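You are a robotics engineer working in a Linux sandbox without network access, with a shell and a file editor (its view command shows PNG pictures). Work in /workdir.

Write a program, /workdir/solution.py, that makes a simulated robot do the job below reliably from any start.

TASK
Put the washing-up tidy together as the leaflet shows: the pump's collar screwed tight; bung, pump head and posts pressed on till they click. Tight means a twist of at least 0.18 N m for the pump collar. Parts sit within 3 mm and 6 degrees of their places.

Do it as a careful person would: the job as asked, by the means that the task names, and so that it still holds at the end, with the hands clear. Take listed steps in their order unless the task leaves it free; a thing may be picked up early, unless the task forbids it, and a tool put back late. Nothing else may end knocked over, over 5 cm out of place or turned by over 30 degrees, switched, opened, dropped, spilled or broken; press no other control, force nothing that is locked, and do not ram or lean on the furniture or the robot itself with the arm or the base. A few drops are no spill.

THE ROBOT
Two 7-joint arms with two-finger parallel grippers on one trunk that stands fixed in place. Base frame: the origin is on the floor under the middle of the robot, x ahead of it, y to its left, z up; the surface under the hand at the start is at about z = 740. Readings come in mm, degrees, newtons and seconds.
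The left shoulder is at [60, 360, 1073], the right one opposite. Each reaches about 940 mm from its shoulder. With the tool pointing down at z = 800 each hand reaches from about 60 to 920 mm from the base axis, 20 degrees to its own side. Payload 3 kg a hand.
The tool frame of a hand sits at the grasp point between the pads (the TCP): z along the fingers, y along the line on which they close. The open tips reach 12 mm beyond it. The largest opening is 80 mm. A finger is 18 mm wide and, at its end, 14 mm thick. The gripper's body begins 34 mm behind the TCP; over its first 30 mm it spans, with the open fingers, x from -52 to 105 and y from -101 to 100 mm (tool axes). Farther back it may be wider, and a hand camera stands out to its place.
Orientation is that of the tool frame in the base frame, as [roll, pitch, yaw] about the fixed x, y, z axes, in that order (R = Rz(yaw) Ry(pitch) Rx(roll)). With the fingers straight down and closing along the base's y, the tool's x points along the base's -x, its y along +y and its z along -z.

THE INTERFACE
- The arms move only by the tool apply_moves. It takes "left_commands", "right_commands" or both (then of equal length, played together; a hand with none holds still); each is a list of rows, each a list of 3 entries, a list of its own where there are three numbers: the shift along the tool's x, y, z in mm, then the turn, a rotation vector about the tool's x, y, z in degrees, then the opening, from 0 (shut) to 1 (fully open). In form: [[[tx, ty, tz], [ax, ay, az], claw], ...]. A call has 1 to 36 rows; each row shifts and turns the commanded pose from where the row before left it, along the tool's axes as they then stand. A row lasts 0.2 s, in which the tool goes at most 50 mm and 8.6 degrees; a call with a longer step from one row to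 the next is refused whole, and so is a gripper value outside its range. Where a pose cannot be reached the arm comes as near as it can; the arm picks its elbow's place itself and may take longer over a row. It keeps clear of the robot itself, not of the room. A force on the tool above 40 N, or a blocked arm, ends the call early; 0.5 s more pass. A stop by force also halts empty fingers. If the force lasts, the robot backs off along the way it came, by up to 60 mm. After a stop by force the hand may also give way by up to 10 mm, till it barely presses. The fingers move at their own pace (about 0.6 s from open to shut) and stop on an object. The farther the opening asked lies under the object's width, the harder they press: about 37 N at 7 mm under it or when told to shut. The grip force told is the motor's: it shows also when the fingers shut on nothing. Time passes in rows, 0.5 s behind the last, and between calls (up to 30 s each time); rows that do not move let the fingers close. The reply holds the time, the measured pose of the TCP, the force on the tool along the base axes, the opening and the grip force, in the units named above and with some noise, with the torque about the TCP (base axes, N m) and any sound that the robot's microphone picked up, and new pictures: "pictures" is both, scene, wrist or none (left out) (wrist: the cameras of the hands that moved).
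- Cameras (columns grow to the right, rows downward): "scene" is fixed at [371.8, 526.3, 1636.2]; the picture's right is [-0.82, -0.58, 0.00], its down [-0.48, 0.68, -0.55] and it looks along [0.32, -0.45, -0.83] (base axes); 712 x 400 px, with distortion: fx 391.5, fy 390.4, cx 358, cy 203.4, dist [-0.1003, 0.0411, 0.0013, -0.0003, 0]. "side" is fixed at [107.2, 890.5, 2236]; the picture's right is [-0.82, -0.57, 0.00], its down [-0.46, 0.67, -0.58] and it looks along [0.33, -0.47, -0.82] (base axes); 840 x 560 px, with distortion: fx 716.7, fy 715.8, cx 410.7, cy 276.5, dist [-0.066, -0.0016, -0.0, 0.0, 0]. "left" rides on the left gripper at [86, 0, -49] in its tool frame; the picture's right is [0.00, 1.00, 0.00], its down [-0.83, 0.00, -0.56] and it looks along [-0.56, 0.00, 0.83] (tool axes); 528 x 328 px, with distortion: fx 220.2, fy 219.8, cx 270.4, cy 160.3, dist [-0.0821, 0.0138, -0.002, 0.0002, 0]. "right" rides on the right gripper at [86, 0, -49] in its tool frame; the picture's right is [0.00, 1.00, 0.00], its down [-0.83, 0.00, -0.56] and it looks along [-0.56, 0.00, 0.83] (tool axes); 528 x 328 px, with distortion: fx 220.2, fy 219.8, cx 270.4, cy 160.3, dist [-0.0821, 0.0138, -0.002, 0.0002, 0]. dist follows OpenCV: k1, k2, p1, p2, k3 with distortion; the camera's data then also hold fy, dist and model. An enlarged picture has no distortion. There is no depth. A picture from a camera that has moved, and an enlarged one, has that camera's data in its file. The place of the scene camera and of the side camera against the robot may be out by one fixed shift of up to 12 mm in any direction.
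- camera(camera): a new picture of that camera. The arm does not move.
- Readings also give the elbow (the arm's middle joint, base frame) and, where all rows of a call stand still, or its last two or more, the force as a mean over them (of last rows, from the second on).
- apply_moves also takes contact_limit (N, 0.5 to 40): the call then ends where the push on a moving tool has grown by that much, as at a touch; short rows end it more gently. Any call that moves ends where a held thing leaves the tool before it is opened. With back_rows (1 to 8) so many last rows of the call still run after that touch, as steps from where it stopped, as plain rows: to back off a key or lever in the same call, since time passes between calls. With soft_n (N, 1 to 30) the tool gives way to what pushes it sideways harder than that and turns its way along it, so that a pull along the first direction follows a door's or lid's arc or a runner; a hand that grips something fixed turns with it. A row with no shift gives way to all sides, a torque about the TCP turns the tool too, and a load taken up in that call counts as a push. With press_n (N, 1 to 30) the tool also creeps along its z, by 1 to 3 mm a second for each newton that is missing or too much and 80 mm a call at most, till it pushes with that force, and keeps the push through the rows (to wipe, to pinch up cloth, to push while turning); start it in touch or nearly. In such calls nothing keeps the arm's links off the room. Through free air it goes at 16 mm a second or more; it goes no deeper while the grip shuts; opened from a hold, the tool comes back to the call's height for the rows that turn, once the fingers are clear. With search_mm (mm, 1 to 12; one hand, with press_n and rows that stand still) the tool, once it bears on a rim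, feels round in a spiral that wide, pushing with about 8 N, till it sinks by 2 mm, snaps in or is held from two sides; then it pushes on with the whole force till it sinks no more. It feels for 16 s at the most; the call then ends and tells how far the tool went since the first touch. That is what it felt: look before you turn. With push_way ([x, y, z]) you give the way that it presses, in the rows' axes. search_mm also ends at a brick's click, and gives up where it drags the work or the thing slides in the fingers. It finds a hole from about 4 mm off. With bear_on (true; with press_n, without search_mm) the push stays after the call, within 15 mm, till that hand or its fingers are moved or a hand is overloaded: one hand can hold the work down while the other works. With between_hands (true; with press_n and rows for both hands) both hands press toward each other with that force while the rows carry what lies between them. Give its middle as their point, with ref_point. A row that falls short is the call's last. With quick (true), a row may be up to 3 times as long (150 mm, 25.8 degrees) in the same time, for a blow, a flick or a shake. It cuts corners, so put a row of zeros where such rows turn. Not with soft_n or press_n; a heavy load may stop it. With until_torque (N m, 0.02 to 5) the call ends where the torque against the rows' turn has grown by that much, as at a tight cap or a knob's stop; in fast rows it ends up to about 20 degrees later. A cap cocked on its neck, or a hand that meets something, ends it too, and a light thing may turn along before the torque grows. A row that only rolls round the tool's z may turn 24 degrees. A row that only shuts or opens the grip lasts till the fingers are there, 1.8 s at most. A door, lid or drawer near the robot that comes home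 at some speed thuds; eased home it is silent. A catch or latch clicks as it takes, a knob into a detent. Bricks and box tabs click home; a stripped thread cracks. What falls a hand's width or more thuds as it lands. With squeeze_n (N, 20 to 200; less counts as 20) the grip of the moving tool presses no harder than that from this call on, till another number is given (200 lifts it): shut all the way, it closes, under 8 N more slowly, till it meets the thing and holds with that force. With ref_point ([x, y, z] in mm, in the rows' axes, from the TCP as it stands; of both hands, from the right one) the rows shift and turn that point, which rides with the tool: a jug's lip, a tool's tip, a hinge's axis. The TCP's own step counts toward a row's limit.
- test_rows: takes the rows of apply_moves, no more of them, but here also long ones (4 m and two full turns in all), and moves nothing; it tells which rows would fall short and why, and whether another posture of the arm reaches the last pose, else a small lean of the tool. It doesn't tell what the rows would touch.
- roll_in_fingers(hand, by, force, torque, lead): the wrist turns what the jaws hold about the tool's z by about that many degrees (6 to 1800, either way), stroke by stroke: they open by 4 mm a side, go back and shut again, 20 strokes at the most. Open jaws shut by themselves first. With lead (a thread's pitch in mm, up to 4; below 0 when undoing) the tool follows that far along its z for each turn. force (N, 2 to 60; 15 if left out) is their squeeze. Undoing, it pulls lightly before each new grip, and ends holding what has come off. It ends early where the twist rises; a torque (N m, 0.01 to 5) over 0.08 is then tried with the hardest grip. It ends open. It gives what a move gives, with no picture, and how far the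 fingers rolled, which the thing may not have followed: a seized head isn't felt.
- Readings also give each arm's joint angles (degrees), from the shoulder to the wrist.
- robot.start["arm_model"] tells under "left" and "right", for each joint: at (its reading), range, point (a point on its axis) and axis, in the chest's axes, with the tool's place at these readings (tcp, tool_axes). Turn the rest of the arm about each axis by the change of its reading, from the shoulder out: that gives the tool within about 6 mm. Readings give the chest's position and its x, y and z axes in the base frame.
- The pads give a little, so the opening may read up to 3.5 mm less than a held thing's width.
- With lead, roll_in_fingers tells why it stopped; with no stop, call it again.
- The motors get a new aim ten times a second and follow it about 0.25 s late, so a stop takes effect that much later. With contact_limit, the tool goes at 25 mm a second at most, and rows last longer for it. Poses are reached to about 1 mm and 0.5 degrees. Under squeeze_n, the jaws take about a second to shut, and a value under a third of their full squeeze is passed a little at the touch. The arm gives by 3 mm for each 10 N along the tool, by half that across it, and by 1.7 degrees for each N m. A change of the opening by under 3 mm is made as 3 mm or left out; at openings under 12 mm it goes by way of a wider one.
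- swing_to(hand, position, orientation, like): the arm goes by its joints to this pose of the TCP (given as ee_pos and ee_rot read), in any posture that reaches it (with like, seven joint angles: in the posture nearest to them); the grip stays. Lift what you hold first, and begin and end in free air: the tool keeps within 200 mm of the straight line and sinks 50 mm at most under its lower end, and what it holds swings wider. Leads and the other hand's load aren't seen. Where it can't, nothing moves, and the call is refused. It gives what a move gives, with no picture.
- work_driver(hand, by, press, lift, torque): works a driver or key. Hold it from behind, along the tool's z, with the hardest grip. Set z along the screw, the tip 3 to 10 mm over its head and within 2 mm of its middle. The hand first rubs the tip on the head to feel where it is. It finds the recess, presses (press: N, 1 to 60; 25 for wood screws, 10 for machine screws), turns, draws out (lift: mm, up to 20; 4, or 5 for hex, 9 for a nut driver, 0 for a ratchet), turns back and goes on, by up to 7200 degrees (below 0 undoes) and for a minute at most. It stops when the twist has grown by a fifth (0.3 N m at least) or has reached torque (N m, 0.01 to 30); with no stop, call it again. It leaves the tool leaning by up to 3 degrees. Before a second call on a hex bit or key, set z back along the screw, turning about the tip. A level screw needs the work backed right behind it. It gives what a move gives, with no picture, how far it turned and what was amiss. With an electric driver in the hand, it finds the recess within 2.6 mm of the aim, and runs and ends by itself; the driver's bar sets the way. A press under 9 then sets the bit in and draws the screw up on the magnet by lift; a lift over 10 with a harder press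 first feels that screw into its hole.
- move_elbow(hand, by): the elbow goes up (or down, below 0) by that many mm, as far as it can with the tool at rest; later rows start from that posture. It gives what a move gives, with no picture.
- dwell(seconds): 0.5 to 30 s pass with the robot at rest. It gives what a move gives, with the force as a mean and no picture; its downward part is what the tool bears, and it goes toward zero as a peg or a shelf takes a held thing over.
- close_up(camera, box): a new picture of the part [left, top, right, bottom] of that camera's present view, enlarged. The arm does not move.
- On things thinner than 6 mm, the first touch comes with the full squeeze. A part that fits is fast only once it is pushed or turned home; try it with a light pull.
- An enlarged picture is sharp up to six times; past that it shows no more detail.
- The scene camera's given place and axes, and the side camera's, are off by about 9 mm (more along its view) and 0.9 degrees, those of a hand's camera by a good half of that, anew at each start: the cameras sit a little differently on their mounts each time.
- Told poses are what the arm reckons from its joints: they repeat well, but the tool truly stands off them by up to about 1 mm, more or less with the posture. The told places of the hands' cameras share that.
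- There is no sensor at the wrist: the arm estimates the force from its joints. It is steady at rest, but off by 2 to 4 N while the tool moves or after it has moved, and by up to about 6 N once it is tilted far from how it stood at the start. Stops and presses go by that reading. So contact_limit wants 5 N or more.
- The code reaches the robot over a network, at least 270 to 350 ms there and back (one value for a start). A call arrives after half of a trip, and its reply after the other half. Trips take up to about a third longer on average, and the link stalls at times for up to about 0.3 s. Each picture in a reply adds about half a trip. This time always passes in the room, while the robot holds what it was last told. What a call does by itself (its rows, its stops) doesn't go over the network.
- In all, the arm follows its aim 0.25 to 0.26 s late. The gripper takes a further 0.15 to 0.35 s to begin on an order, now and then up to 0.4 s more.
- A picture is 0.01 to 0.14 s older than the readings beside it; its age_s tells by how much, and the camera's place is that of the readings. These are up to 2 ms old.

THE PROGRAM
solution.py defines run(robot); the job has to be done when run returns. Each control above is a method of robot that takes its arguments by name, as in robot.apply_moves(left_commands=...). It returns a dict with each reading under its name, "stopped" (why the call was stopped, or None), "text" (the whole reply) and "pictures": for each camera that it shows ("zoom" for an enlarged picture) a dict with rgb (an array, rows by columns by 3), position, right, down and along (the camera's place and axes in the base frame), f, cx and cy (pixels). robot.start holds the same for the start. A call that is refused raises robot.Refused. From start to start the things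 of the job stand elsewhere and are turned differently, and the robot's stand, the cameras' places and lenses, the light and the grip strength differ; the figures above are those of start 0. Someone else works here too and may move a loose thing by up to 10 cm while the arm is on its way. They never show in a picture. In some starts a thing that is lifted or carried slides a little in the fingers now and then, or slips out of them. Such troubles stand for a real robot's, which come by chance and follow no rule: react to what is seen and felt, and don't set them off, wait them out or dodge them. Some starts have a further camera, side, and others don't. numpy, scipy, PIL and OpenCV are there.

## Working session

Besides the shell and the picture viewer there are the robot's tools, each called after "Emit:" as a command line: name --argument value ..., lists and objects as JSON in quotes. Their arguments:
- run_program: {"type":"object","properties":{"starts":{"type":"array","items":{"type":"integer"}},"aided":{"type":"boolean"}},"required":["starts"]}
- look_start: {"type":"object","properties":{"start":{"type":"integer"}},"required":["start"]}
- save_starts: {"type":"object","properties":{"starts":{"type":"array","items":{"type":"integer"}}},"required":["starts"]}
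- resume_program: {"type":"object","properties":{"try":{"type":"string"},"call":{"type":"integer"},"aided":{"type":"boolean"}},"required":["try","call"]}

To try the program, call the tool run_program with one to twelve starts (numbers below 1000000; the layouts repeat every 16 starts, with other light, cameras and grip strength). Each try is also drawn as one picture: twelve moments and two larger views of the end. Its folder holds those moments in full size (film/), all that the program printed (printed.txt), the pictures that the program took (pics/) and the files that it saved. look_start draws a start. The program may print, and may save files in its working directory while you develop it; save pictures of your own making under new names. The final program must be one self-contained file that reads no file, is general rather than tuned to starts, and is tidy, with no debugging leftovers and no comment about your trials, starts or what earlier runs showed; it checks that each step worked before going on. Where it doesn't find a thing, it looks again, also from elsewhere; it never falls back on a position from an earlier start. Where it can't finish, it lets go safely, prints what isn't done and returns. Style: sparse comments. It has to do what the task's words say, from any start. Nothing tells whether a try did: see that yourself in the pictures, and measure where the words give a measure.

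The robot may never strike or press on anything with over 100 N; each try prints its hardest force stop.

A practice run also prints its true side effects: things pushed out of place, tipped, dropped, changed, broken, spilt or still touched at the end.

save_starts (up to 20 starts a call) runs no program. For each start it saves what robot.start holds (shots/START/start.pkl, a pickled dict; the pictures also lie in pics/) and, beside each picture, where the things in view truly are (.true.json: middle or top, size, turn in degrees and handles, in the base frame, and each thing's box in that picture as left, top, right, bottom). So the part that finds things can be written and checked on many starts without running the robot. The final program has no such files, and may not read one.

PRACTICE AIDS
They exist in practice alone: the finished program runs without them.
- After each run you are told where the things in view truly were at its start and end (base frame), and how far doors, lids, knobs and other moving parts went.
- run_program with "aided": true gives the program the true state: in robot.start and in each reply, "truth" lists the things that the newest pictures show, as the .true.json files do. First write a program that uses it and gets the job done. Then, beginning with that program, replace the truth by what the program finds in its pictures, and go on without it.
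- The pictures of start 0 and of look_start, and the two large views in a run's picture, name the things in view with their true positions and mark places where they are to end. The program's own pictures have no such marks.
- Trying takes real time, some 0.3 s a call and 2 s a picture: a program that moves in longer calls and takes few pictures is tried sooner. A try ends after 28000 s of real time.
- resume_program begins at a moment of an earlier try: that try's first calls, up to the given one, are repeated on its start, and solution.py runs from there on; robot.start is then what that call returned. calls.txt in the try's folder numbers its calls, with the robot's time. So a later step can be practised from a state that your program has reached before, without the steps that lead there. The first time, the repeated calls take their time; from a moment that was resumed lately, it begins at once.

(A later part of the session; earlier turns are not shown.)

```bash
cd /workdir; ls; wc -l src/*; cat build.sh; cat t3.py; cat t4.py
```

```text
align.pkl
bench.py
bench_mk.py
bs.py
build.sh
debug.py
dev.py
drop.py
drop2.py
drop3.py
drop4.py
dry.py
dv.py
dx.py
e1.py
e2.py
e3.py
e4.py
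e5.py
ed.py
explore2.py
explore_lib.py
far.py
final_045.py
fv.py
l.sh
lib.py
lib_old.py
m1.py
m2.py
m3.py
m4.py
m5.py
m6.py
m7.py
m8.py
mem.py
mem_old.py
mont.py
o1
o2
o_new.txt
o_old.txt
par_base.pkl
par_base2.pkl
par_base3_18.6.pkl
par_base3_19.3.pkl
par_base3_20.5.pkl
pf.py
pics
pl.py
pv.py
r.sh
rec.py
runs
s.sh
shots
skew.py
solution.py
src
src_0
src_1
src_2
src_3
st.py
start0
sv.py
t.py
t1.py
t10.py
t11.py
t12.py
t13.py
t14.py
t15.py
t16.py
t17.py
t18.py
t19.py
t2.py
t3.py
t4.py
t5.py
t6.py
t7.py
t8.py
t9.py
topmap.py
tt.py
tt2.py
v
x.py
   282 src/a_geom.py
   205 src/b_models.py
   302 src/c_vision.py
   278 src/d_find.py
   196 src/e_arm.py
   231 src/f_plan.py
   722 src/g_job.py
  2216 total
#!/bin/bash
cd /workdir
if [ "$1" = final ]; then cat src/[a-z]_*.py > solution.py; else cat src/[a-z]_*.py debug.py $1 > solution.py; fi
python3 -m py_compile solution.py && wc -l solution.py; rm -rf __pycache__
from pl import *
print(HEAD.middle)
for n in (75,78,81,84,87,90,93,96):
    job=job_at('051_start210',n); h=job.bench.named('head')[0]; t0=time.time()
    m,d=job.planner.fitting(h,[job.goal(LEAFLET_STEPS[4])]); print(n,show(h),show(m),d,'%.0fs'%(time.time()-t0))
    if not m:
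        s=job.planner.shove(h); print('  shove',show(s))
from pl import *
job=job_at('051_start210',75); h=job.bench.named('head')[0]; P=job.planner
print([show(t) for t in job.bench.things])
rest=job.bench.cloud(h); cloud=np.vstack([rest,apply(h.pose,HEAD.skin(4))])
arm=job.arms[0]
for i,(grip,width,cost) in enumerate(h.kind.grips):
    T=h.pose@grip; op=opening_for(width)
    if T[2,2]>-.4: continue
    st=P.strains(arm,T[None],op)[0]
    print(i,'w%.0f c%.1f'%(width,cost),show(T),'strain %.1f/%.1f'%(arm.strain(T),st),'low %.1f'%(lowest(fingers(op),T)-745),'clear',np.array([clearance(*b,cloud) for b in arm.bodies(T,op)]),'rest %.1f'%clearance(fingers(op),T,rest),'shut %.1f'%clearance(fingers(round(width)),T,rest),'crowd %.1f'%P.crowding(arm,T,op,cloud))
```

```bash
cd /workdir; cat src/f_plan.py
```

```text
# ---------------------------------------------------------------- planning

STANDOFF = 70
Move = collections.namedtuple("Move", "cost arm width take put")


def clearance(shape, T, cloud, far=30.0):
    near = cloud[((cloud - apply(T, shape.middle)) ** 2).sum(1) < (shape.reach + far) ** 2]
    near = apply(inv(T), near)
    near = near[((near > shape.corners.min(0) - far) & (near < shape.corners.max(0) + far)).all(1)]
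    return min(far, shape.distance(near).min()) if len(near) else far


def lowest(shape, T):
    return (T[..., 2, :3] @ shape.corners.T).min(-1) + T[..., 2, 3]


def opening_for(width):
    return min(80, round(width + 14))


class Planner:
    def __init__(self, bench, arms):
        self.bench, self.arms, self.banned, self.known = bench, arms, [], {}

    def route(self, arm, goal):
        """Coordinates that lead up, over and down, no higher than need be."""
        a, b = arm.coordinates(), arm.coordinates(goal)
        cloud = self.bench.cloud(arm.load)

        def clear(c):
            T = arm.placed(c)
            bodies = arm.bodies(T, max(arm.opening, arm.width))
            bodies += [(arm.load.kind.shape, T @ arm.held)] if arm.load else []
            floor = self.bench.ground(c[:3])
            return all(lowest(*body) > floor + 15 and clearance(*body, cloud) > 17 for body in bodies)

        way = np.linspace(a, b, 2 + int(np.linalg.norm((b - a) * [1, 1, 0.5, 3, 3, 2]) / 22))
        for c in way:
            while not clear(c):
                c[2] += 10
                if c[2] > 1350:
                    raise Trouble("there is no clear way for the hand")
        # The route is a string drawn taut over these heights.
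        heights = maximum_filter1d(way[:, 2] - np.linspace(a[2], b[2], len(way)), 3) + np.linspace(a[2], b[2], len(way))
        route, k = [a, np.r_[a[:2], heights[0], a[3:]]], 0
        while k < len(way) - 1:
            slopes = (heights[k + 1:] - heights[k]) / np.arange(1, len(way) - k)
            k += 1 + np.flatnonzero(slopes > slopes.max() - 0.3)[-1]
            route.append(np.r_[way[k, :2], heights[k], way[k, 3:]])
        return route + [b]

    def crowding(self, arm, T, opening, cloud):
        """A cost for how near the hand comes to things at a grip and on its ways in and out."""
        ways = [T @ shift(z=-d) for d in (0, 10, 25, 45, STANDOFF)]
        ways += [shift(z=d) @ P for P, rises in ((T, (15, 45, 90)), (ways[-1], (40, 100))) for d in rises]
        least, limits = np.full(3, 30.0), np.array([0.8, 3.5, 8]) * (0.6 if arm.load else 1)
        for P in ways:
            least = np.minimum(least, [clearance(*body, cloud) for body in arm.bodies(P, opening)])
            if (least < limits).any():
                return np.inf
        return (np.maximum(([5, 18, 28] - least) / [2.5, 6, 8], 0) ** 2).sum()

    def strains(self, arm, tools, opening):
        strains = np.full(tools.shape[:-2], np.inf)
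        above = (tools[..., 2, 2] < -0.4) & (lowest(PALM, tools) > self.bench.level + 3.5)
        if above.any():
            T = tools[above]
            clear = lowest(fingers(opening), T) > self.bench.ground(T[:, :3, 3]) + 0.9
            strains[above] = np.where(clear & (arm.posture(T)[0][:, 2] > self.bench.level + 95), arm.strain(T), np.inf)
        for banned, T in self.banned:
            if banned is arm:
                strains[np.abs(tools - T)[..., :3, :].max(-2) @ [1, 1, 1, 0.004] < 0.15] = np.inf
        return strains

    def best(self, arm, tools, opening, cloud, limit=np.inf):
        """The cheapest of some tool poses and its cost, if that is under the limit."""
        strains, found = self.strains(arm, tools, opening), None
        known = self.known.setdefault((arm, arm.load, opening, cloud.sum()), {})
        for k in np.argsort(strains):
            if strains[k] >= limit:
                break
            key = tools[k].round(2).tobytes()
            if key not in known:
                known[key] = self.crowding(arm, tools[k], opening, cloud)
            cost = strains[k] + known[key]
            if cost < limit:
                limit, found = cost, tools[k]
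        return (limit, found) if found is not None else (np.inf, None)

    def handiest(self, tools, opening, cloud):
        """The cost, the pose and the arm for the cheapest of some tool poses."""
        return min(((*self.best(arm, tools, opening, cloud), arm) for arm in self.arms), key=lambda one: one[0])

    def move(self, thing, start, goals, limit=np.inf):
        """The cheapest way to take a thing at the start pose and put it at one of the goals, or None."""
        kind, options, found = thing.kind, [], None
        rest = self.bench.cloud(thing)
        cloud = np.vstack([rest, apply(start, kind.shape.skin(4))])
        for arm, (grip, width, cost) in itertools.product(self.arms, kind.grips):
            takes, opening = start @ kind.twins @ grip, opening_for(width)
            first = cost + self.strains(arm, takes, opening).min()
            if first < limit:
                puts = (np.array(goals)[:, None] @ kind.twins @ grip).reshape(-1, 4, 4)
                options.append((first, self.strains(arm, puts, opening).min(), cost, arm, width, takes, puts))
        for first, second, cost, arm, width, takes, puts in sorted(options, key=lambda option: option[0] + option[1]):
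            if first + second >= limit:
                break
            more, take = self.best(arm, takes, opening_for(width), cloud, limit - second - cost)
            if take is not None and clearance(fingers(round(width)), take, rest) > 0:
                most, put = self.best(arm, puts, opening_for(width), rest, limit - more - cost)
                if put is not None:
                    limit = cost + more + most
                    found = Move(limit, arm, width, take, put @ inv(take) @ start)
        return found

    def room(self, but, above=0):
        """A function for the distance from table points to the nearest thing that stands higher than above."""
        cloud = self.bench.cloud(but)
        points = np.vstack([cloud[cloud[:, 2] > TABLE + above, :2], [[0, 0]]])
        tree = cKDTree(np.unique(np.round(points / 5), axis=0) * 5)
        return lambda places: np.minimum(tree.query(places[..., :2], distance_upper_bound=200)[0], 200)

    def spots(self, thing, count=4):
        """Free places on the table, well apart, the roomiest first."""
        grid = np.mgrid[450:780:15, -330:400:15].reshape(2, -1).T.astype(float)
        room, tall = np.minimum(self.room(thing)(grid), self.bench.margin(grid)), self.room(thing, 40)(grid)
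        cost = (np.maximum([(thing.kind.shape.reach + 80 - room) / 20, (170 - tall) / 40], 0) ** 2).sum(0)
        cost += (((grid - [560, 0]) / [120, 300]) ** 2).sum(1) + 100 * (room < thing.kind.shape.reach + 10)
        found = []
        for place in grid[np.argsort(cost)[:np.count_nonzero(cost < 100)]]:
            if len(found) < count and all(np.linalg.norm(place - other) > 130 for other in found):
                found.append(place)
        return found

    def laid(self, thing, rests=None):
        """Poses in which a thing could be set down on the table."""
        return [shift(*spot, TABLE) @ turn("z", yaw) @ rest for spot in self.spots(thing)
                for rest in (thing.kind.laid if rests is None else rests)
                for yaw in range(0, 360 if abs(rest[2, 2]) < 0.99 else max(30, 360 // thing.kind.fold), 30)]

    def promise(self, thing, poses, ends, cloud):
        """For each pose, a bound on the cost of moving the thing between there and one of the ends."""
        kind, bounds = thing.kind, np.full(len(poses), np.inf)
        for arm, (grip, width, cost) in itertools.product(self.arms, kind.grips):
            tools, opening = kind.twins @ grip, opening_for(width)
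            at_ends = (np.array(ends)[:, None] @ tools).reshape(-1, 4, 4)
            if self.strains(arm, at_ends, opening).min() < np.inf:
                costs = cost + self.strains(arm, np.array(poses)[:, None] @ tools, opening).min(1)
                gain = np.subtract(bounds, costs, where=costs < np.inf, out=np.zeros(len(poses))).max()
                bounds = np.minimum(bounds, costs + self.best(arm, at_ends, opening, cloud, gain)[0])
        return bounds

    def fitting(self, thing, goals):
        """The next move toward a goal, and whether it ends there; otherwise it sets the thing down to be taken anew."""
        direct, kind, rest = self.move(thing, thing.pose, goals), thing.kind, self.bench.cloud(thing)
        poses = self.laid(thing)
        poses += [T for T in self.laid(thing, kind.tipped) if T[2, 2] > thing.pose[2, 2] + 0.3]
        if (direct and direct.cost < 16) or not poses:
            return direct, True
        limit, found = direct.cost - 4 if direct else np.inf, None
        firsts = self.promise(thing, poses, [thing.pose], np.vstack([rest, apply(thing.pose, kind.shape.skin(4))]))
        for _ in range(3):
            seconds = self.promise(thing, poses, goals, rest)
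            for tried, k in enumerate(np.argsort(firsts / 2 + seconds)[:60]):
                if firsts[k] / 2 + seconds[k] >= limit or (found and tried > 8):
                    break
                second = self.move(thing, poses[k], goals, limit)
                first = second and self.move(thing, thing.pose, [poses[k]], 2 * (limit - second.cost))
                if first:
                    limit, found = first.cost / 2 + second.cost, first
            goals = [T for T, cost in zip(poses, seconds) if cost < np.inf]
            if found or direct or not goals or firsts.min() == np.inf:
                break
        return (found, False) if found else (direct, True)

    def shove(self, thing):
        """The arm, the tool pose and the shift with which shut fingers push or drag a thing into the most room."""
        skin, rest = apply(thing.pose, thing.kind.shape.skin(4)), self.bench.cloud(thing)
        floor, some = self.bench.ground(thing.middle), skin[::1 + len(skin) // 150]
        rest = rest[(rest[:, 2] > floor + 1.5) & (np.linalg.norm(rest - thing.middle, axis=1) < 500)]
        low, tall = self.room(thing, floor + 1.5 - TABLE), self.room(thing, 35)
        top = skin[np.linalg.norm((skin - thing.middle)[:, :2], axis=1) < 12, 2].max(initial=floor + 3)
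        hands = np.array([turn("z", yaw) @ turn("y", pitch) @ DOWN
                          for yaw in range(0, 360, 30) for pitch in (0, 22, -22, 44, -44)])
        hands[:, 2, 3] = -lowest(fingers(0), hands)

        def worth(way):
            gaps = [low(some + f * way).min() for f in np.linspace(0, 1, 11)]
            end = thing.middle + way
            if min(gaps) < min(gaps[0] - 1.5, 12) or self.bench.margin(end) < 90:
                return -np.inf
            return min(gaps[-1], 35) + min(tall(end), 170) / 3 - np.linalg.norm(end[:2] - [560, 0]) / 12

        ways = [turn("z", yaw)[:3, 0] * length for yaw in range(0, 360, 20) for length in (30, 70, 110)]
        for way in sorted((way for way in ways if worth(way) > -np.inf), key=worth, reverse=True)[:16]:
            along, across = (skin - thing.middle) @ unit(way), (skin - thing.middle) @ np.cross(UP, unit(way))
            behind = thing.middle + (along[abs(across) < 17].min() - 21) * unit(way)
            tips = floor + np.maximum(1.6, np.array([0.55, 1]) * (skin[abs(across) < 8, 2].max() - 5 - floor))
            swept = np.vstack([skin] + [rest - f * way for f in np.linspace(0, 1.1, 9)])
            for place, z, drag in ((behind, tips[0], False), (behind, tips[1], False), (thing.middle, top + 3, True)):
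                _, T, arm = self.handiest(shift(*place[:2], z) @ turn("z", heading(way)) @ hands, 0, swept)
                if T is not None and arm.strain(shift(*way) @ T) < np.inf:
                    return arm, T, way if drag else way + 8 * unit(way), drag
        return None

    def base_places(self, base):
        """Poses of the base from which both hands can work at ease, the best first, with their costs."""
        poses = np.array([base.pose] + [shift(x, y, TABLE) @ turn("z", yaw) for x in range(490, 680, 20)
                                        for y in range(-120, 170, 20) for yaw in range(0, 360, 15)])

        def spots(*points):
            return (poses[:, None] @ np.array([[*p, 0, 1] for p in points])[..., None])[..., :3, 0]

        outline = spots(*itertools.product(np.linspace(-132, 132, 9), (-60, 0, 60)))
        room = np.minimum(self.room(base)(outline), self.bench.margin(outline)).min(1)
        low, tall = (self.room(base, z)(spots((WELL, ROW), (0, ROW), (RING, ROW))).min(1) for z in (10, 45))
        excess = [(75 - room) / 22, (160 - low) / 15, (190 - tall) / 35, (430 - outline[..., 0].min(1)) / 25]
        for arm, points in zip(self.arms, ([(WELL, ROW), (0, ROW)], [BOSS, (-BOSS[0], BOSS[1]), (RING, ROW)])):
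            excess += list((np.linalg.norm((spots(*points) - arm.shoulder)[..., :2], axis=-1).T - 620) / 55)
        costs = (np.maximum(excess, 0) ** 2).sum(0) + 1000 * (room < 14)
        # A slanted hand cannot work from the cup's end when that end faces the robot.
        costs[1:] += 1.5 + (poses[1:, 0, 0] < -0.6)
        return [(costs[k], poses[k], k == 0) for k in np.argsort(costs)]

    def viewpoints(self, arm, target, distance, slant, yaws=range(0, 360, 20)):
        """Tool poses from which the camera looks at a target, at a slant from straight down."""
        return np.array([shift(*target) @ turn("z", yaw) @ turn("y", -slant) @ DOWN @ shift(z=-distance) @ ACROSS
                         @ inv(MOUNT) for yaw in yaws])
```

```bash
cd /workdir; cat src/g_job.py | sed -n 1,380p
```

```text
# ---------------------------------------------------------------- the job

# A part's pose on the base, how far above it the part meets a rim, and whether it clicks.
Seat = collections.namedtuple("Seat", "name place entry clicks")
LEAFLET_STEPS = (
    Seat("bung", shift(0, ROW, 13.5), 7.2, True),
    Seat("flask", shift(WELL, ROW, FLOOR), 22, False),
    Seat("tube", shift(WELL, ROW, FLOOR + 14), 82, False),
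    Seat("collar", shift(WELL, ROW, FLOOR + 94), 40, False),
    Seat("head", shift(WELL, ROW, FLOOR + 120), 13, True),
    Seat("divider", shift(-SLOT, ROW, FLOOR), 24, False),
    Seat("divider", shift(SLOT, ROW, FLOOR), 24, False),
    Seat("cup", shift(RING, ROW, FLOOR), 11, False),
    Seat("post", shift(-BOSS[0], BOSS[1], 14.5), 12, True),
    Seat("post", shift(*BOSS, 14.5), 12, True),
    Seat("bar", shift(0, BOSS[1], 163), 14.5, False))
HOSTS = {"tube": ("flask", 96), "collar": ("flask", 96), "head": ("tube", 120)}
THREAD, TWIST, LEAN = 9.0, 0.3, 10.0
TABLE_AREA = (250, -640), (1080, 740)
# Seen within this angle of its axis, a divider's top hides its foot, and with that its lean.
END_ON = 16
# Where a part feels for its seat; the jaws centre it along y, so it is more often off along x.
POKES = sorted(itertools.product((0, 1.1, -1.1, 2.2, -2.2, 3.3, -3.3), (0, 1, -1, 2, -2)),
               key=lambda poke: np.hypot(poke[0], 1.7 * poke[1]))[:19]


def widened(points, margin):
    return np.vstack([points + margin * np.array(d) for d in itertools.product((-1, 1), (-1, 1), (0,))])


def around(shape, T, margin):
    return widened(apply(T, shape.corners), margin)


class Job:
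    def __init__(self, robot):
        self.robot, self.bench = robot, Bench()
        self.arms = [Arm(robot, "left"), Arm(robot, "right")]
        self.planner = Planner(self.bench, self.arms)
        self.base, self.fitted, self.done = None, {}, set()
        self.lost, self.sweeps, self.stalls, self.turns = [], 0, 0, 0

    # ------------------------------------------------------------ getting about

    def travel(self, arm, T, *beyond):
        if not self.go(arm, T, *beyond):
            raise Trouble(f"the {arm.name} arm cannot get to {np.round(T[:3, 3])}")

    def go(self, arm, T, *beyond):
        """Takes the tool to a pose, if it can get there and on to some others; returns whether it could."""
        for other in self.arms:
            if other is not arm or (arm.wound and not arm.load):
                self.park(other)
        arrived, further = False, [arm.coordinates(P) for P in beyond]
        try:
            for afresh in (False, True):
                if afresh:
                    self.park(arm, afresh)
                route = self.planner.route(arm, T)
                if arm.able(route + further):
                    arm.follow(route)
                    arrived = not (further and arm.wound) or arm.able([arm.coordinates(), *further])
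                if arrived:
                    break
        finally:
            if not (arrived or arm.dropped):
                self.planner.banned += [(arm, P) for P in (T, *beyond)]
        return arrived

    def park(self, arm, afresh=False):
        """Takes an arm up to its own side, and if need be brings its joints back to their middles.

        The upper arm leans forward there, as it does at work: passing through the upright can wind the shoulder."""
        T = shift(690, 480 * arm.side, 1100) @ DOWN
        if afresh or arm.wound or arm.side * arm.aim[1, 3] < 380 or arm.aim[2, 3] < 1060 or arm.aim[0, 3] > 740:
            route = self.planner.route(arm, T)
            if arm.able(route):
                arm.follow(route)
            else:
                arm.line(shift(z=1080 - arm.aim[2, 3]) @ arm.aim)
            if afresh or arm.wound or gap(arm.at, T)[0] > 10:
                with contextlib.suppress(self.robot.Refused):
                    arm.unwind(T)

    def watch(self, target, distance, slant, yaws=range(0, 360, 20), arms=None):
        """Brings a free hand's camera to look at a point; returns that arm."""
        cloud, found = self.bench.cloud(), []
        for arm, extra in itertools.product(arms or [arm for arm in self.arms if not arm.load], (0, 15)):
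            tools = self.planner.viewpoints(arm, target, distance + 4 * extra, slant + extra, yaws)
            cost, T = self.planner.best(arm, tools, 80, cloud)
            found += [(cost + extra / 3, arm, T)] if T is not None else []
        if not found:
            raise Trouble(f"no camera can look at {np.round(target)}")
        _, arm, T = min(found, key=lambda one: one[0])
        arm.opening = 80
        self.travel(arm, T)
        return arm

    # ------------------------------------------------------------ finding things

    def sweep(self):
        """Pictures of the whole table, from three places with each hand, and from others each time."""
        views, aside = [], (0, 45, -45)[self.sweeps % 3]
        self.sweeps += 1
        for arm in self.arms:
            arm.opening, own = 0 if arm.load else 80, []
            for x, y, pitch in ((530, 100, 19), (680, 270, 20), (530, 400, 19)):
                self.travel(arm, shift(x - abs(aside), (y + aside) * arm.side, 1105) @ turn("y", pitch) @ DOWN)
                load = [(arm.load.kind.shape, arm.at @ arm.held)] if arm.load else []
                own += [arm.close_up([u, v, u + 284, v + 176], load) for u in (0, 244) for v in (0, 152)]
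            if arm.lens.wood is None:
                learn_wood(own)
            views += own
        return views

    def calibrate(self, guess, distances, doubt):
        """Looks at the base from several sides with each hand, to learn how the cameras sit."""
        views = []
        for arm, yaw, distance in itertools.product(self.arms, (-70, 0, 70), distances):
            yaws = heading(guess[:3, 3] - arm.shoulder) + yaw + np.array([-10, 0, 10])
            with contextlib.suppress(Trouble):
                self.watch(guess[:3, 3], distance, 25, yaws, [arm])
                views.append(arm.look(around(BASE, guess, 15)))
        return calibrate(views, guess, doubt * np.array([1, 1, 0.7, 0.09, 0.09, 0.2]), 1 + len(distances))

    def recalibrate(self):
        """Near and far views at the place of work tell a camera's shift from its turn."""
        self.free_hands()
        found = self.calibrate(self.base.pose, [175, 300], 5)
        if found is None:
            self.lost.append(self.base)
            raise Trouble("the cameras do not agree on the base")
        self.base.pose = found

    def survey(self):
        """Finds everything that is neither fitted nor held."""
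        views = self.sweep()
        if self.base is None:
            guess = self.bench.search(Scan(views, *TABLE_AREA), KINDS["base"], [0])[1]
            found = None if guess is None else self.calibrate(guess, [320], 14)
            if found is None:
                raise Trouble("the base was not found")
            self.base = Thing(KINDS["base"], found)
        scan = Scan(views, *TABLE_AREA)
        self.bench.sides, self.lost = scan.table(), []
        self.bench.things = [self.base, *self.fitted.values()]
        guess = scan.leaflet()
        T, edges, _ = self.bench.refit(showing(views, LEAFLET, guess), KINDS["leaflet"], guess, 20)
        self.bench.things.append(Thing(KINDS["leaflet"], T if edges > 0.5 else guess))
        self.bench.things += [arm.load for arm in self.arms if arm.load and arm.load is not self.base]
        if self.sweeps > 1:
            self.relocate(self.base, scan)
        for kind in TRAYS:
            self.discover(scan, kind)
        scan = Scan(views, *TABLE_AREA, self.bench.clutter())
        for kind in PARTS:
            for _ in range(len(self.bench.named(kind.name)), sum(seat.name == kind.name for seat in LEAFLET_STEPS)):
                self.discover(scan, kind)

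    def discover(self, scan, kind):
        """Adds a thing of this kind to the bench if it is seen; one that has fallen over has to fit clearly better."""
        usual = 2 if kind.name == "bung" else 1
        worth, T = self.bench.search(scan, kind, range(usual))
        if worth < 0.9:
            rival, other = self.bench.search(scan, kind, range(usual, len(kind.rests)))
            T = other if rival > worth + 0.08 else T
        if T is not None:
            self.bench.things.append(Thing(kind, T))

    def relocate(self, thing, scan):
        worth, T = self.bench.search(scan, thing.kind, range(len(thing.kind.rests)), thing)
        thing.confirmed = T is not None and np.linalg.norm(apply(T, thing.kind.shape.middle) - thing.middle) < 3
        if T is not None:
            thing.pose = T
        return T is not None

    def seek(self, thing, closely=False):
        """Looks for a thing near where it last was, and failing that over the whole table."""
        if thing not in self.bench.things:
            return
        centre, views = np.r_[thing.middle[:2], TABLE], []
        reach, thing.examined = (50 if closely else 135) + thing.kind.shape.reach, closely
        self.bench.things.remove(thing)
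        try:
            arms = None
            for yaws in (range(-70, -10, 10), range(20, 80, 10)):
                with contextlib.suppress(Trouble):
                    arms = [self.watch(centre, 2 * reach + 50, 20, yaws, arms)]
                    views.append(arms[0].look(widened(centre, 0.8 * reach)))
            found = views and self.relocate(thing, Scan(views, centre[:2] - reach, centre[:2] + reach,
                                                        self.bench.clutter()))
        finally:
            self.bench.things.append(thing)
        if not found:
            self.survey()

    def sight(self, view, thing, reach, aside=()):
        """Corrects a thing's place from a picture; returns whether it is there, as that or the last search shows."""
        for settle in (0, 14, 26) if thing.base is None and thing is not self.base else (0,):
            T, edges, colour = self.bench.refit([view, *aside], thing.kind, thing.pose, reach, thing, settle)
            if edges + min(colour, 0.15) > 0.65:
                thing.pose, thing.confirmed = T, False
                return True
        return (thing.base or thing).confirmed

    # ------------------------------------------------------------ taking and putting

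    def pick(self, thing, move):
        arm, planned, aside = move.arm, thing.pose, []
        if thing.kind.shape is DIVIDER and move.width < 20:
            # From this hold the camera sees a divider edge-on, which does not show its place along its width.
            with contextlib.suppress(Trouble):
                self.watch(thing.middle, 170, 40, heading(planned[:, 0]) + np.r_[-20:21:20, 160:201:20], [arm])
                aside.append(arm.look(around(DIVIDER, planned, 12)))
        arm.opening = opening_for(move.width)
        self.travel(arm, move.take @ shift(z=-STANDOFF), move.take)
        if not self.sight(arm.look(around(thing.kind.shape, planned, 12)), thing, 7, aside):
            self.seek(thing)
            raise Trouble(f"the {thing.kind.name} was not where it had been seen")
        take = thing.kind.nearest(thing.pose, planned) @ inv(planned) @ move.take
        distance, degrees = gap(take, move.take)
        crowded = distance > 2 and self.planner.crowding(arm, take, arm.opening, self.bench.cloud()) == np.inf
        if crowded or degrees > 10:
            raise Trouble(f"the {thing.kind.name} has to be taken another way")
        arm.line(take @ shift(z=-STANDOFF))
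        if not arm.feel((STANDOFF - 28) * take[:3, 2], 9):
            arm.trim(take @ shift(z=-28))
            arm.feel(28 * take[:3, 2], 9)
        if (take - arm.at)[:3, 3] @ take[:3, 2] < 3:
            arm.grip(0)
        if not thing.kind.thinnest - 4 < arm.width < move.width + 4.5 or arm.opening:
            arm.grip(opening_for(move.width))
            arm.line(take @ shift(z=-STANDOFF))
            self.planner.banned.append((arm, move.take))
            self.seek(thing)
            raise Trouble(f"the hand missed the {thing.kind.name}")
        arm.load, arm.held = thing, shift(y=-(inv(arm.at) @ take)[1, 3]) @ inv(arm.at) @ thing.pose
        if thing.kind.shape in (FLASK, CUP, TUBE, POST):
            # The jaws turn a long thing square to themselves.
            arm.held = pose(aligning(arm.held[:3, 2], unit(arm.held[:3, 2] * [1, 0, 1])), 0) @ arm.held
        arm.offers, thing.confirmed = 0, False
        thing.fallen |= abs(thing.pose[2, 2]) < 0.7
        arm.line(shift(z=22) @ arm.aim, 7)

    def bring(self, arm, goals, rise):
        """Carries the load over the easiest of some goals; returns that goal."""
        thing, width = arm.load, opening_for(arm.width)
        tools = (np.array(goals)[:, None] @ thing.kind.twins @ inv(arm.held)).reshape(-1, 4, 4)
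        tools[:, 2, 3] += np.clip(self.bench.ground(tools[:, :3, 3]) + 1 - lowest(fingers(width), tools), 1, 9)
        for _ in range(4):
            T = self.planner.best(arm, tools, width, self.bench.cloud(thing))[1]
            if T is not None and self.go(arm, shift(z=rise - 1) @ T, T):
                return shift(z=-1) @ T @ arm.held
        raise Trouble(f"the {thing.kind.name} cannot be put down as it is held")

    def inspect(self, arm, points=np.zeros((0, 3)), trust=0.04):
        """A picture of the load and some points; corrects how the load sits, a large slide only if it fits better."""
        shape = arm.load.kind.shape
        view = arm.look(np.vstack([around(shape, arm.at @ arm.held, 10), points]))
        others, before = self.bench.solids(arm.load), arm.at @ arm.held
        best, best_share = before, 0.45
        for k, doubt in enumerate(([1.2, 0.6, 1.2, 0.5, 0.6, 1], [3, 1, 4, 1, 5, 2], [9, 2, 14, 2, 20, 3])):
            T = fit([view], shape, before, doubt, others, arm.at)
            if shape is DIVIDER and view.faces(shape, T, END_ON):
                T = fit([view], shape, before, [*doubt[:3], 0.5, 0.5, doubt[5]], others, arm.at)
            T = swivel(view, shape, T, others) if shape is HEAD else T
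            share = view.match(shape, T, others)[0]
            if share > best_share + k * trust:
                best, best_share = T, share
        arm.held = inv(arm.at) @ (arm.load.kind.nearest(best, before) if arm.load.kind.fold == ROUND else best)
        arm.load.pose = arm.at @ arm.held
        return view

    def release(self, arm):
        if arm.load:
            arm.load.pose, arm.load = arm.at @ arm.held, None
        arm.grip(opening_for(arm.width))
        arm.line(arm.aim @ shift(z=-STANDOFF), 20)

    def set_down(self, arm, goals):
        thing = arm.load
        goal = self.bring(arm, goals, 32)
        self.inspect(arm)
        T = shift(z=12) @ thing.kind.nearest(goal, thing.pose) @ inv(arm.held)
        if lowest(fingers(round(arm.width)), T) > TABLE + 10:
            arm.line(T)
        arm.feel([0, 0, TABLE - 6 - lowest(thing.kind.shape, arm.aim @ arm.held)], 6.5, 2)
        self.release(arm)
        thing.pose = shift(z=TABLE - lowest(thing.kind.shape, thing.pose)) @ thing.pose
        if not self.sight(arm.look(around(thing.kind.shape, thing.pose, 20)), thing, 14):
            self.seek(thing)

    def free_hands(self):
        """Sets down what a hand still holds, as it is held if no steady pose can be had."""
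        for arm in self.arms:
            try:
                if arm.load:
                    self.set_down(arm, self.planner.laid(arm.load))
            except Trouble:
                if not arm.load:
                    raise
                T = pose((arm.at @ arm.held)[:3, :3], [0, 0, 0])
                T = shift(z=TABLE - lowest(arm.load.kind.shape, T)) @ T
                self.set_down(arm, [shift(*spot) @ turn("z", yaw) @ T for spot in self.planner.spots(arm.load)
                                    for yaw in range(0, 360, 45)])

    def centre_base(self):
        """Moves the base to where both hands can work on it, unless it stands there."""
        self.free_hands()
        for _, T, stays in self.planner.base_places(self.base)[:60]:
            move = None if stays else self.planner.move(self.base, self.base.pose, [T], 25)
            if move:
                self.pick(self.base, move)
                self.set_down(move.arm, [T])
            if move or stays:
                return

    # ------------------------------------------------------------ fitting a part

    def goal(self, seat):
        T = self.base.pose @ seat.place
        if seat.name in HOSTS:
            host, height = HOSTS[seat.name]
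            T[:2, 3] = apply(self.bench.named(host)[0].pose, [0, 0, height])[:2]
        return T

    def goals(self, seat, slanted):
        """The hand's camera keeps a slanted hold from standing the bung quite upright, so it goes in leaning."""
        goal = self.goal(seat)
        if seat.name == "bung" and slanted:
            return [goal @ turn("z", yaw) @ turn("y", LEAN) for yaw in range(0, 360, 15)]
        return [goal]

    def align(self, arm, seat, lean, again):
        """Looks at the load and its seat, and brings the one right over the other."""
        mouth = shift(z=seat.entry) @ self.goal(seat)
        near = apply(mouth, list(itertools.product((-45, 45), (-45, 45), (-20, 0))))
        view = self.inspect(arm, near, 0.015 if again else 0.04)
        if again and view.match(arm.load.kind.shape, arm.load.pose, self.bench.solids(arm.load))[0] < 0.3:
            arm.offers = 3
            raise Trouble(f"the {seat.name} does not sit in the fingers as it should")
        host = self.bench.named(HOSTS[seat.name][0])[0] if seat.name in HOSTS else self.base
        if not self.sight(view, host, 7 if host is self.base else 5):
            self.lost.append(self.base)
            raise Trouble(f"the {host.kind.name} is not where it was")
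        T = shift(z=seat.entry + 3) @ arm.load.kind.nearest(self.goal(seat) @ lean, arm.load.pose) @ inv(arm.held)
        arm.line(shift(z=max(0, arm.aim[2, 3] - T[2, 3])) @ T, 10)
        arm.feel([0, 0, T[2, 3] - arm.aim[2, 3] - 0.01], 8)
        return T

    def insert(self, arm, seat):
        """Lowers or presses the load into its seat, feeling round for the way in; returns whether it is upright."""
        def left():
            return (arm.at @ arm.held)[2, 3] - self.goal(seat)[2, 3]

        goal = self.bring(arm, self.goals(seat, arm.held[2, 2] > -0.78), seat.entry + 24)
        lean = pose((inv(self.goal(seat)) @ goal)[:3, :3], 0)
        for k, poke in enumerate([(0, 0), *POKES]):
            T = self.align(arm, seat, lean, k > 0) if k in (0, 1, 6) else T
            over = shift(*apply(turn("z", heading(T[:, 1]) - 90), [*poke, 0])) @ T
            if any(poke):
                arm.line(over, 10)
            arm.trim(over)
            # A divider whose corner bears on a guide turns in the fingers under a firm push.
            if not (seat.name == "divider" and arm.feel([0, 0, -9], 7, 1.2)):
                arm.feel([0, 0, -left() - 4], 11, 4 if seat.entry > 20 else 2)
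            clicked = seat.clicks and left() < 9 and self.press(arm, left() + 3, 28)
            if clicked or (k and left() < 4 if seat.clicks else left() < min(4, 2.5 + k / 4)):
                return lean[2, 2] > 0.999
            arm.line(shift(z=seat.entry + 3 - left()) @ arm.aim, 10)
        self.lost.append(self.base)
        raise Trouble(f"the {seat.name} does not go into its place")

    def press(self, arm, travel, force):
        """Pushes straight down with a force; returns whether there was a click since the last time it was heard."""
        if not arm.feel([0, 0, -travel - 0.3 * force], force, 1.2):
            arm.line(shift(z=arm.at[2, 3] - arm.aim[2, 3]) @ arm.aim)
        return "snap" in arm.heard
```

```bash
cd /workdir; cat src/g_job.py | sed -n 381,730p
```

```text
    def handiest(self, tools, opening, thing):
        """The arm and the one of some tool poses with which a thing is best reached."""
        _, T, arm = self.planner.handiest(tools, opening, self.bench.cloud(thing))
        if T is None:
            raise Trouble(f"no hand can reach the {thing.kind.name}")
        return arm, T.copy()

    def poke_home(self, thing):
        """Presses a part home with the shut fingertips; returns whether it clicked."""
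        top = shift(*apply(thing.pose, [0, 0, thing.kind.shape.corners[:, 2].max()]) + (12.3 + 8) * UP)
        arm, T = self.handiest(top @ np.array([turn("z", yaw) for yaw in range(0, 360, 15)]) @ DOWN, 0, thing)
        arm.opening, arm.heard = 0, ""
        self.travel(arm, shift(z=12) @ T, T)
        arm.feel([0, 0, -24], 7)
        clicked = self.press(arm, 8, 33)
        arm.line(shift(z=STANDOFF) @ T)
        arm.grip(60)
        return clicked

    def height(self, index):
        """How far above its final place a picture shows a part: infinite beside its seat, None if it is not seen."""
        seat, thing = LEAFLET_STEPS[index], self.fitted[index]
        shape, others = thing.kind.shape, self.bench.solids(thing)
        goal = shift(z=-THREAD * (seat.name == "collar")) @ thing.kind.nearest(self.goal(seat), thing.pose)
        start = shift(z=np.clip(thing.pose[2, 3] - goal[2, 3], 0, 12)) @ goal
        top = apply(start, [0, 0, shape.corners[:, 2].max()])
        arm = min(self.arms, key=lambda arm: np.linalg.norm(arm.at[:3, 3] - top))
        for yaws in (None, range(0, 180, 20), range(180, 360, 20)):
            if yaws:
                arm = self.watch(top, 170, 35, yaws)
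            elif np.linalg.norm(arm.at[:3, 3] - top) > 130:
                continue
            view = arm.look(around(shape, start, 15))
            if shape is DIVIDER and view.faces(shape, start, END_ON + 6):
                continue
            lean = 3 if seat.name == "divider" else 0.5
            T = hunt([view], shape, start, start, [1.2, 1.2, 9, lean, lean, 3], others)
            T = polish([view], shape, T, start, start, np.array([0.4, 0.4, 3, lean / 2, lean / 2, 2]), others)
            T = swivel(view, shape, T, others) if shape is HEAD else T
            T = view.likelier(shape, T, upended(shape, T), others) if shape is CUP else T
            T = beside(view, T, goal, others) if shape is DIVIDER else T
            edges, colour = likeness([view], thing.kind, T, others)
            if edges + min(colour, 0.15) > 0.72 and (shape is not CUP or view.faces(shape, T)):
                thing.pose = T
                return T[2, 3] - goal[2, 3] if np.linalg.norm((T - goal)[:2, 3]) < 6 else np.inf
        return None

    def screw(self, index):
        """Turns the collar down its thread; returns whether it is tight."""
        collar, T = self.fitted[index], shift(z=19) @ self.goal(LEAFLET_STEPS[index])
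        seated = T[2, 3] - THREAD
        arm, T = self.handiest(T @ collar.kind.twins @ DOWN, 56, collar)
        arm.opening = 56
        self.travel(arm, shift(z=40) @ T, T)
        if not self.sight(arm.look(around(COLLAR, collar.pose, 15)), collar, 5):
            self.lost.append(self.base)
            raise Trouble("the collar is not where it was")
        T[:3, 3] = collar.pose[:3, 3] + 19 * UP
        for _ in range(6):
            level = shift(*T[:3, 3]) @ turn("z", arm.coordinates()[5]) @ DOWN
            arm.line(level)
            arm.trim(level)
            arm.read(self.robot.roll_in_fingers(hand=arm.name, by=360, force=15, torque=TWIST, lead=3))
            arm.aim, T[2, 3] = arm.at, max(arm.at[2, 3], seated)
            if "twist" in arm.stopped:
                self.stalls += 1
                break
        T[2, 3], collar.pose = seated, shift(z=seated - 19 - collar.pose[2, 3]) @ collar.pose
        arm.follow([arm.coordinates(), arm.coordinates(T @ turn("z", -6))])
        arm.line(T)
        arm.trim(pose(arm.at[:3, :3], T[:3, 3]))
        try:
            return arm.wrench(TWIST) > 0.75 * TWIST or self.stalls > 2
        finally:
            self.release(arm)

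    def straighten(self, index, skew):
        """Turns the head on its stem, which may undo its click, and presses it on again."""
        head = self.fitted[index]
        tools = head.pose @ np.array([grip for grip, width, _ in head.kind.grips if width > 20])
        arm, T = self.handiest(tools, 40, head)
        arm.opening, arm.heard = 40, ""
        self.travel(arm, T @ shift(z=-STANDOFF), T)
        self.turns += 1
        self.done.discard(index)
        try:
            if not arm.feel(STANDOFF * T[:3, 2], 9):
                arm.trim(T)
                arm.grip(0)
                arm.line(head.pose @ turn("z", -skew) @ inv(head.pose) @ T)
                if self.press(arm, 3, 28):
                    self.done.add(index)
        finally:
            self.release(arm)

    def clear_round(self, thing, goals):
        """Sets aside the nearest of the parts that keep the hands from a thing; returns whether there was one."""
        skin, things = apply(thing.pose, thing.kind.shape.skin(4)), self.bench.things
        gaps = {other: clearance(other.kind.shape, other.pose, skin, 110) for other in things
                if other.kind in PARTS and other is not thing and other.base is None}
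        self.bench.things = [other for other in things if gaps.get(other, 110) >= 110]
        helps = self.planner.fitting(thing, goals)[0]
        self.bench.things = things
        for other in sorted((other for other in gaps if helps and gaps[other] < 110), key=gaps.get):
            poses = [T for T in self.planner.laid(other) if np.linalg.norm(T[:3, 3] - thing.middle) > 190]
            move = poses and self.planner.move(other, other.pose, poses)
            if move:
                self.pick(other, move)
                self.set_down(move.arm, [move.put])
                return True
        return False

    def hover(self, arm, T, thing):
        """Brings the shut fingertips over a pose beside a thing, as a new picture shows the thing to lie."""
        arm.opening, planned = 0, thing.middle
        self.travel(arm, shift(z=30) @ T, T)
        self.lost.append(thing)
        self.sight(arm.look(around(thing.kind.shape, thing.pose, 12)), thing, 7)
        T = shift(*(thing.middle - planned)[:2], 30) @ T
        arm.line(T)
        arm.trim(T)

    def shove(self, thing):
        """Pushes or drags a thing out into more room; returns whether there was a way to."""
        plan = self.planner.shove(thing)
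        if plan:
            arm, T, way, drag = plan
            self.hover(arm, T, thing)
            touched = arm.feel([0, 0, -38 if drag else -30], 6 if drag else 8, 2)
            if touched and drag:
                arm.feel(-1.5 * UP, 25, 2)
            if touched == drag:
                arm.feel(way, 18 if drag else 9)
            arm.line(shift(*STANDOFF * UP - 8 * unit(way)) @ arm.aim, 15)
        return bool(plan)

    def topple(self, thing):
        """Rolls a bar that lies on its side onto its face by dragging its upper edge; returns whether it tried."""
        if thing.kind.name != "bar" or abs(thing.pose[2, 2]) > 0.5:
            return False
        top = shift(*thing.middle + (9 + 12.3) * UP) @ turn("z", heading(thing.pose[:, 2]))
        tools = np.array([top @ shift(x) @ turn("z", yaw) @ DOWN for x in (10, -10) for yaw in (0, 180)])
        _, T, arm = self.planner.handiest(tools, 0, self.bench.cloud(thing))
        if T is not None:
            way = unit(T[:3, 3] - top[:3, 3])
            self.hover(arm, T, thing)
            arm.feel([0, 0, -34], 6, 2)
            for vector in (-2.5 * UP, 7 * way, 10 * way - 2 * UP):
                arm.feel(vector, 25, 2)
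            arm.line(shift(z=STANDOFF) @ arm.aim, 15)
        return T is not None

    def fetch(self, seat):
        """Takes up a part; returns the arm, or None where a thing was only looked at or moved elsewhere."""
        self.free_hands()
        loose = [thing for thing in self.bench.named(seat.name) if thing.base is None]
        if not loose:
            self.survey()
            raise Trouble(f"the {seat.name} was not found")
        goals = {thing: self.goals(seat, thing.pose[2, 2] < 0.7) for thing in loose}
        plans = [(thing, *self.planner.fitting(thing, goals[thing])) for thing in loose]
        plans = [plan for plan in plans if plan[1]]
        if not plans and not all(thing.examined for thing in loose):
            for thing in loose:
                self.seek(thing, closely=True)
            return None
        if not plans:
            if any(self.topple(thing) or self.clear_round(thing, goals[thing]) or self.shove(thing) for thing in loose):
                return None
            self.lost += loose
            raise Trouble(f"the {seat.name} lies where neither hand can take it")
        # One that lies on the base goes first, as it is in the way.
        plans = [plan for plan in plans if self.bench.ground(plan[0].middle) > TABLE + 10] or plans
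        thing, move, direct = min(plans, key=lambda plan: plan[1].cost + 20 * (not plan[2]))
        self.pick(thing, move)
        if direct:
            return move.arm
        self.set_down(move.arm, [move.put])
        return None

    def standing_in(self, seat):
        """The part, not yet counted as fitted, that stands in a seat, or None."""
        for thing in self.bench.named(seat.name):
            x, y, z = apply(inv(self.goal(seat)), thing.pose[:3, 3])
            if (thing.base is None and all(arm.load is not thing for arm in self.arms) and thing.pose[2, 2] > 0.98
                    and np.hypot(x, y) < 4 and abs(z) < (seat.entry if seat.clicks else 4)):
                return thing
        return None

    def put(self, index):
        """Takes a part to its seat and lets go of it; returns False where a thing was only set down elsewhere."""
        seat = LEAFLET_STEPS[index]
        holding = [arm for arm in self.arms if arm.load and arm.load.kind.name == seat.name and arm.offers < 3]
        arm = holding[0] if holding else self.fetch(seat)
        if not arm:
            return False
        thing, arm.heard = arm.load, ""
        arm.offers += 1
        try:
            upright = self.insert(arm, seat)
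        except Trouble:
            if arm.dropped and self.fell_in(index, thing):
                arm.dropped = None
                return True
            raise
        if seat.clicks and "snap" in arm.heard:
            self.done.add(index)
        arm.held = arm.held if upright else inv(arm.at) @ self.goal(seat)
        self.fasten(index, thing)
        self.release(arm)
        if "pop" in arm.heard:
            self.done -= {index, *(k for k, other in enumerate(LEAFLET_STEPS) if other.name in ("head", "post"))}
        if index in self.done and not upright:
            self.poke_home(thing)
        return True

    def fell_in(self, index, thing):
        """Whether a part that slipped out of the fingers over its seat has dropped into it."""
        goal = thing.kind.nearest(self.goal(LEAFLET_STEPS[index]), thing.pose)
        if np.linalg.norm((goal - thing.pose)[:2, 3]) < 15:
            thing.pose = shift(z=3) @ goal
            self.fasten(index, thing)
            if self.height(index) is None:
                self.loosen(index)
        return index in self.fitted

    def fasten(self, index, thing):
        thing.attach(self.base)
        self.fitted[index] = thing

    def loosen(self, index):
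        self.fitted.pop(index).attach(None)
        self.done.discard(index)

    def secure(self, index):
        """Presses or screws home a part that still needs it, and checks that it is in its place."""
        seat, thing = LEAFLET_STEPS[index], self.fitted[index]
        if seat.clicks and index not in self.done and self.poke_home(thing):
            self.done.add(index)
        height, fast = self.height(index), seat.clicks or seat.name == "collar"
        if height is None or (height >= 2.2 and seat.name != "collar"):
            self.seek(self.base)
            height = self.height(index)
        if height is None and index in self.done:
            return
        if height is None or (height >= 4 and not fast):
            self.loosen(index)
            self.lost += [thing] * (height is None)
            raise Trouble(f"the {seat.name} is not seen in its place")
        if seat.name == "collar" and index not in self.done:
            if not self.screw(index):
                raise Trouble("the collar is not tight")
            height = self.height(index) or 0
        skew = heading((inv(self.goal(seat)) @ thing.pose)[:, 0])
        if seat.name == "head" and abs(skew) > 2.5 + self.turns:
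            self.straighten(index, skew)
            raise Trouble("the spout was turned aside")
        if seat.name == "post" and thing.fallen and index not in self.done and height < 2.2:
            self.loosen(index)
            thing.pose = upended(POST, thing.pose)
            raise Trouble("the post does not click, so it has to be turned end for end")
        if height >= (2.2 if seat.clicks and index not in self.done else 4):
            self.done.discard(index)
            raise Trouble(f"the {seat.name} is not home")
        self.done.add(index)
        thing.pose = shift(z=-height) @ thing.pose

    def review(self):
        """Looks the tidy over from both sides; a part that merely stands in it and is gone counts as loose again."""
        views, centre = [], apply(self.base.pose, [0, 0, 80])
        whole = BASE.carrying(self.bench.riders(self.base))
        for side in (90, 270):
            arm = self.watch(centre, 300, 35, heading(self.base.pose[:, 0]) + side + np.arange(-40, 41, 20))
            views.append(arm.look(around(whole, self.base.pose, 10)))
            if not self.sight(views[-1], self.base, 7):
                self.lost.append(self.base)
                raise Trouble("the base is not where it was")
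        for index, thing in list(self.fitted.items()):
            matches = [view.match(thing.kind.shape, thing.pose, self.bench.solids(thing)) for view in views]
            seen = [share for share, count in matches if count > 25]
            if thing.kind.name in ("divider", "cup", "bar") and seen and max(seen) < 0.3:
                self.done.discard(index)

    def fit_part(self, index):
        if index not in self.fitted:
            thing = self.standing_in(LEAFLET_STEPS[index])
            if thing:
                self.fasten(index, thing)
            elif not self.put(index):
                return False
        self.secure(index)
        return True

    def attempt(self, action, tries):
        """Tries an action until it works, each time after looking for what went astray."""
        for _ in range(tries):
            for arm in self.arms:
                self.lost += [arm.dropped] if arm.dropped else []
                arm.dropped = None
            try:
                while self.lost:
                    self.seek(self.lost[0])
                    self.lost = self.lost[1:]
                if action() is not False:
                    return True
            except (Trouble, self.robot.Refused, ValueError) as trouble:
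                print(f"Trying again: {trouble}")
        return False

    def let_go(self):
        """Leaves both hands empty and clear of the work."""
        self.attempt(self.free_hands, 3)
        for arm in self.arms:
            with contextlib.suppress(Trouble, self.robot.Refused):
                if arm.load:
                    arm.feel([0, 0, TABLE - lowest(arm.load.kind.shape, arm.aim @ arm.held)], 7)
                    self.release(arm)
                self.park(arm)

    def assemble(self):
        for index in range(len(LEAFLET_STEPS)):
            if index not in self.done and not self.attempt(functools.partial(self.fit_part, index), 16):
                return False
        return True

    def run(self):
        try:
            if self.attempt(self.survey, 4):
                self.attempt(self.centre_base, 4)
                self.attempt(self.recalibrate, 2)
                if self.assemble():
                    self.attempt(self.review, 2)
                    self.assemble()
        finally:
            self.let_go()
            undone = [seat.name for index, seat in enumerate(LEAFLET_STEPS) if index not in self.done]
            print(f"Not done: {', '.join(undone)}." if undone else "The tidy is assembled.")


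def run(robot):
    Job(robot).run()
```

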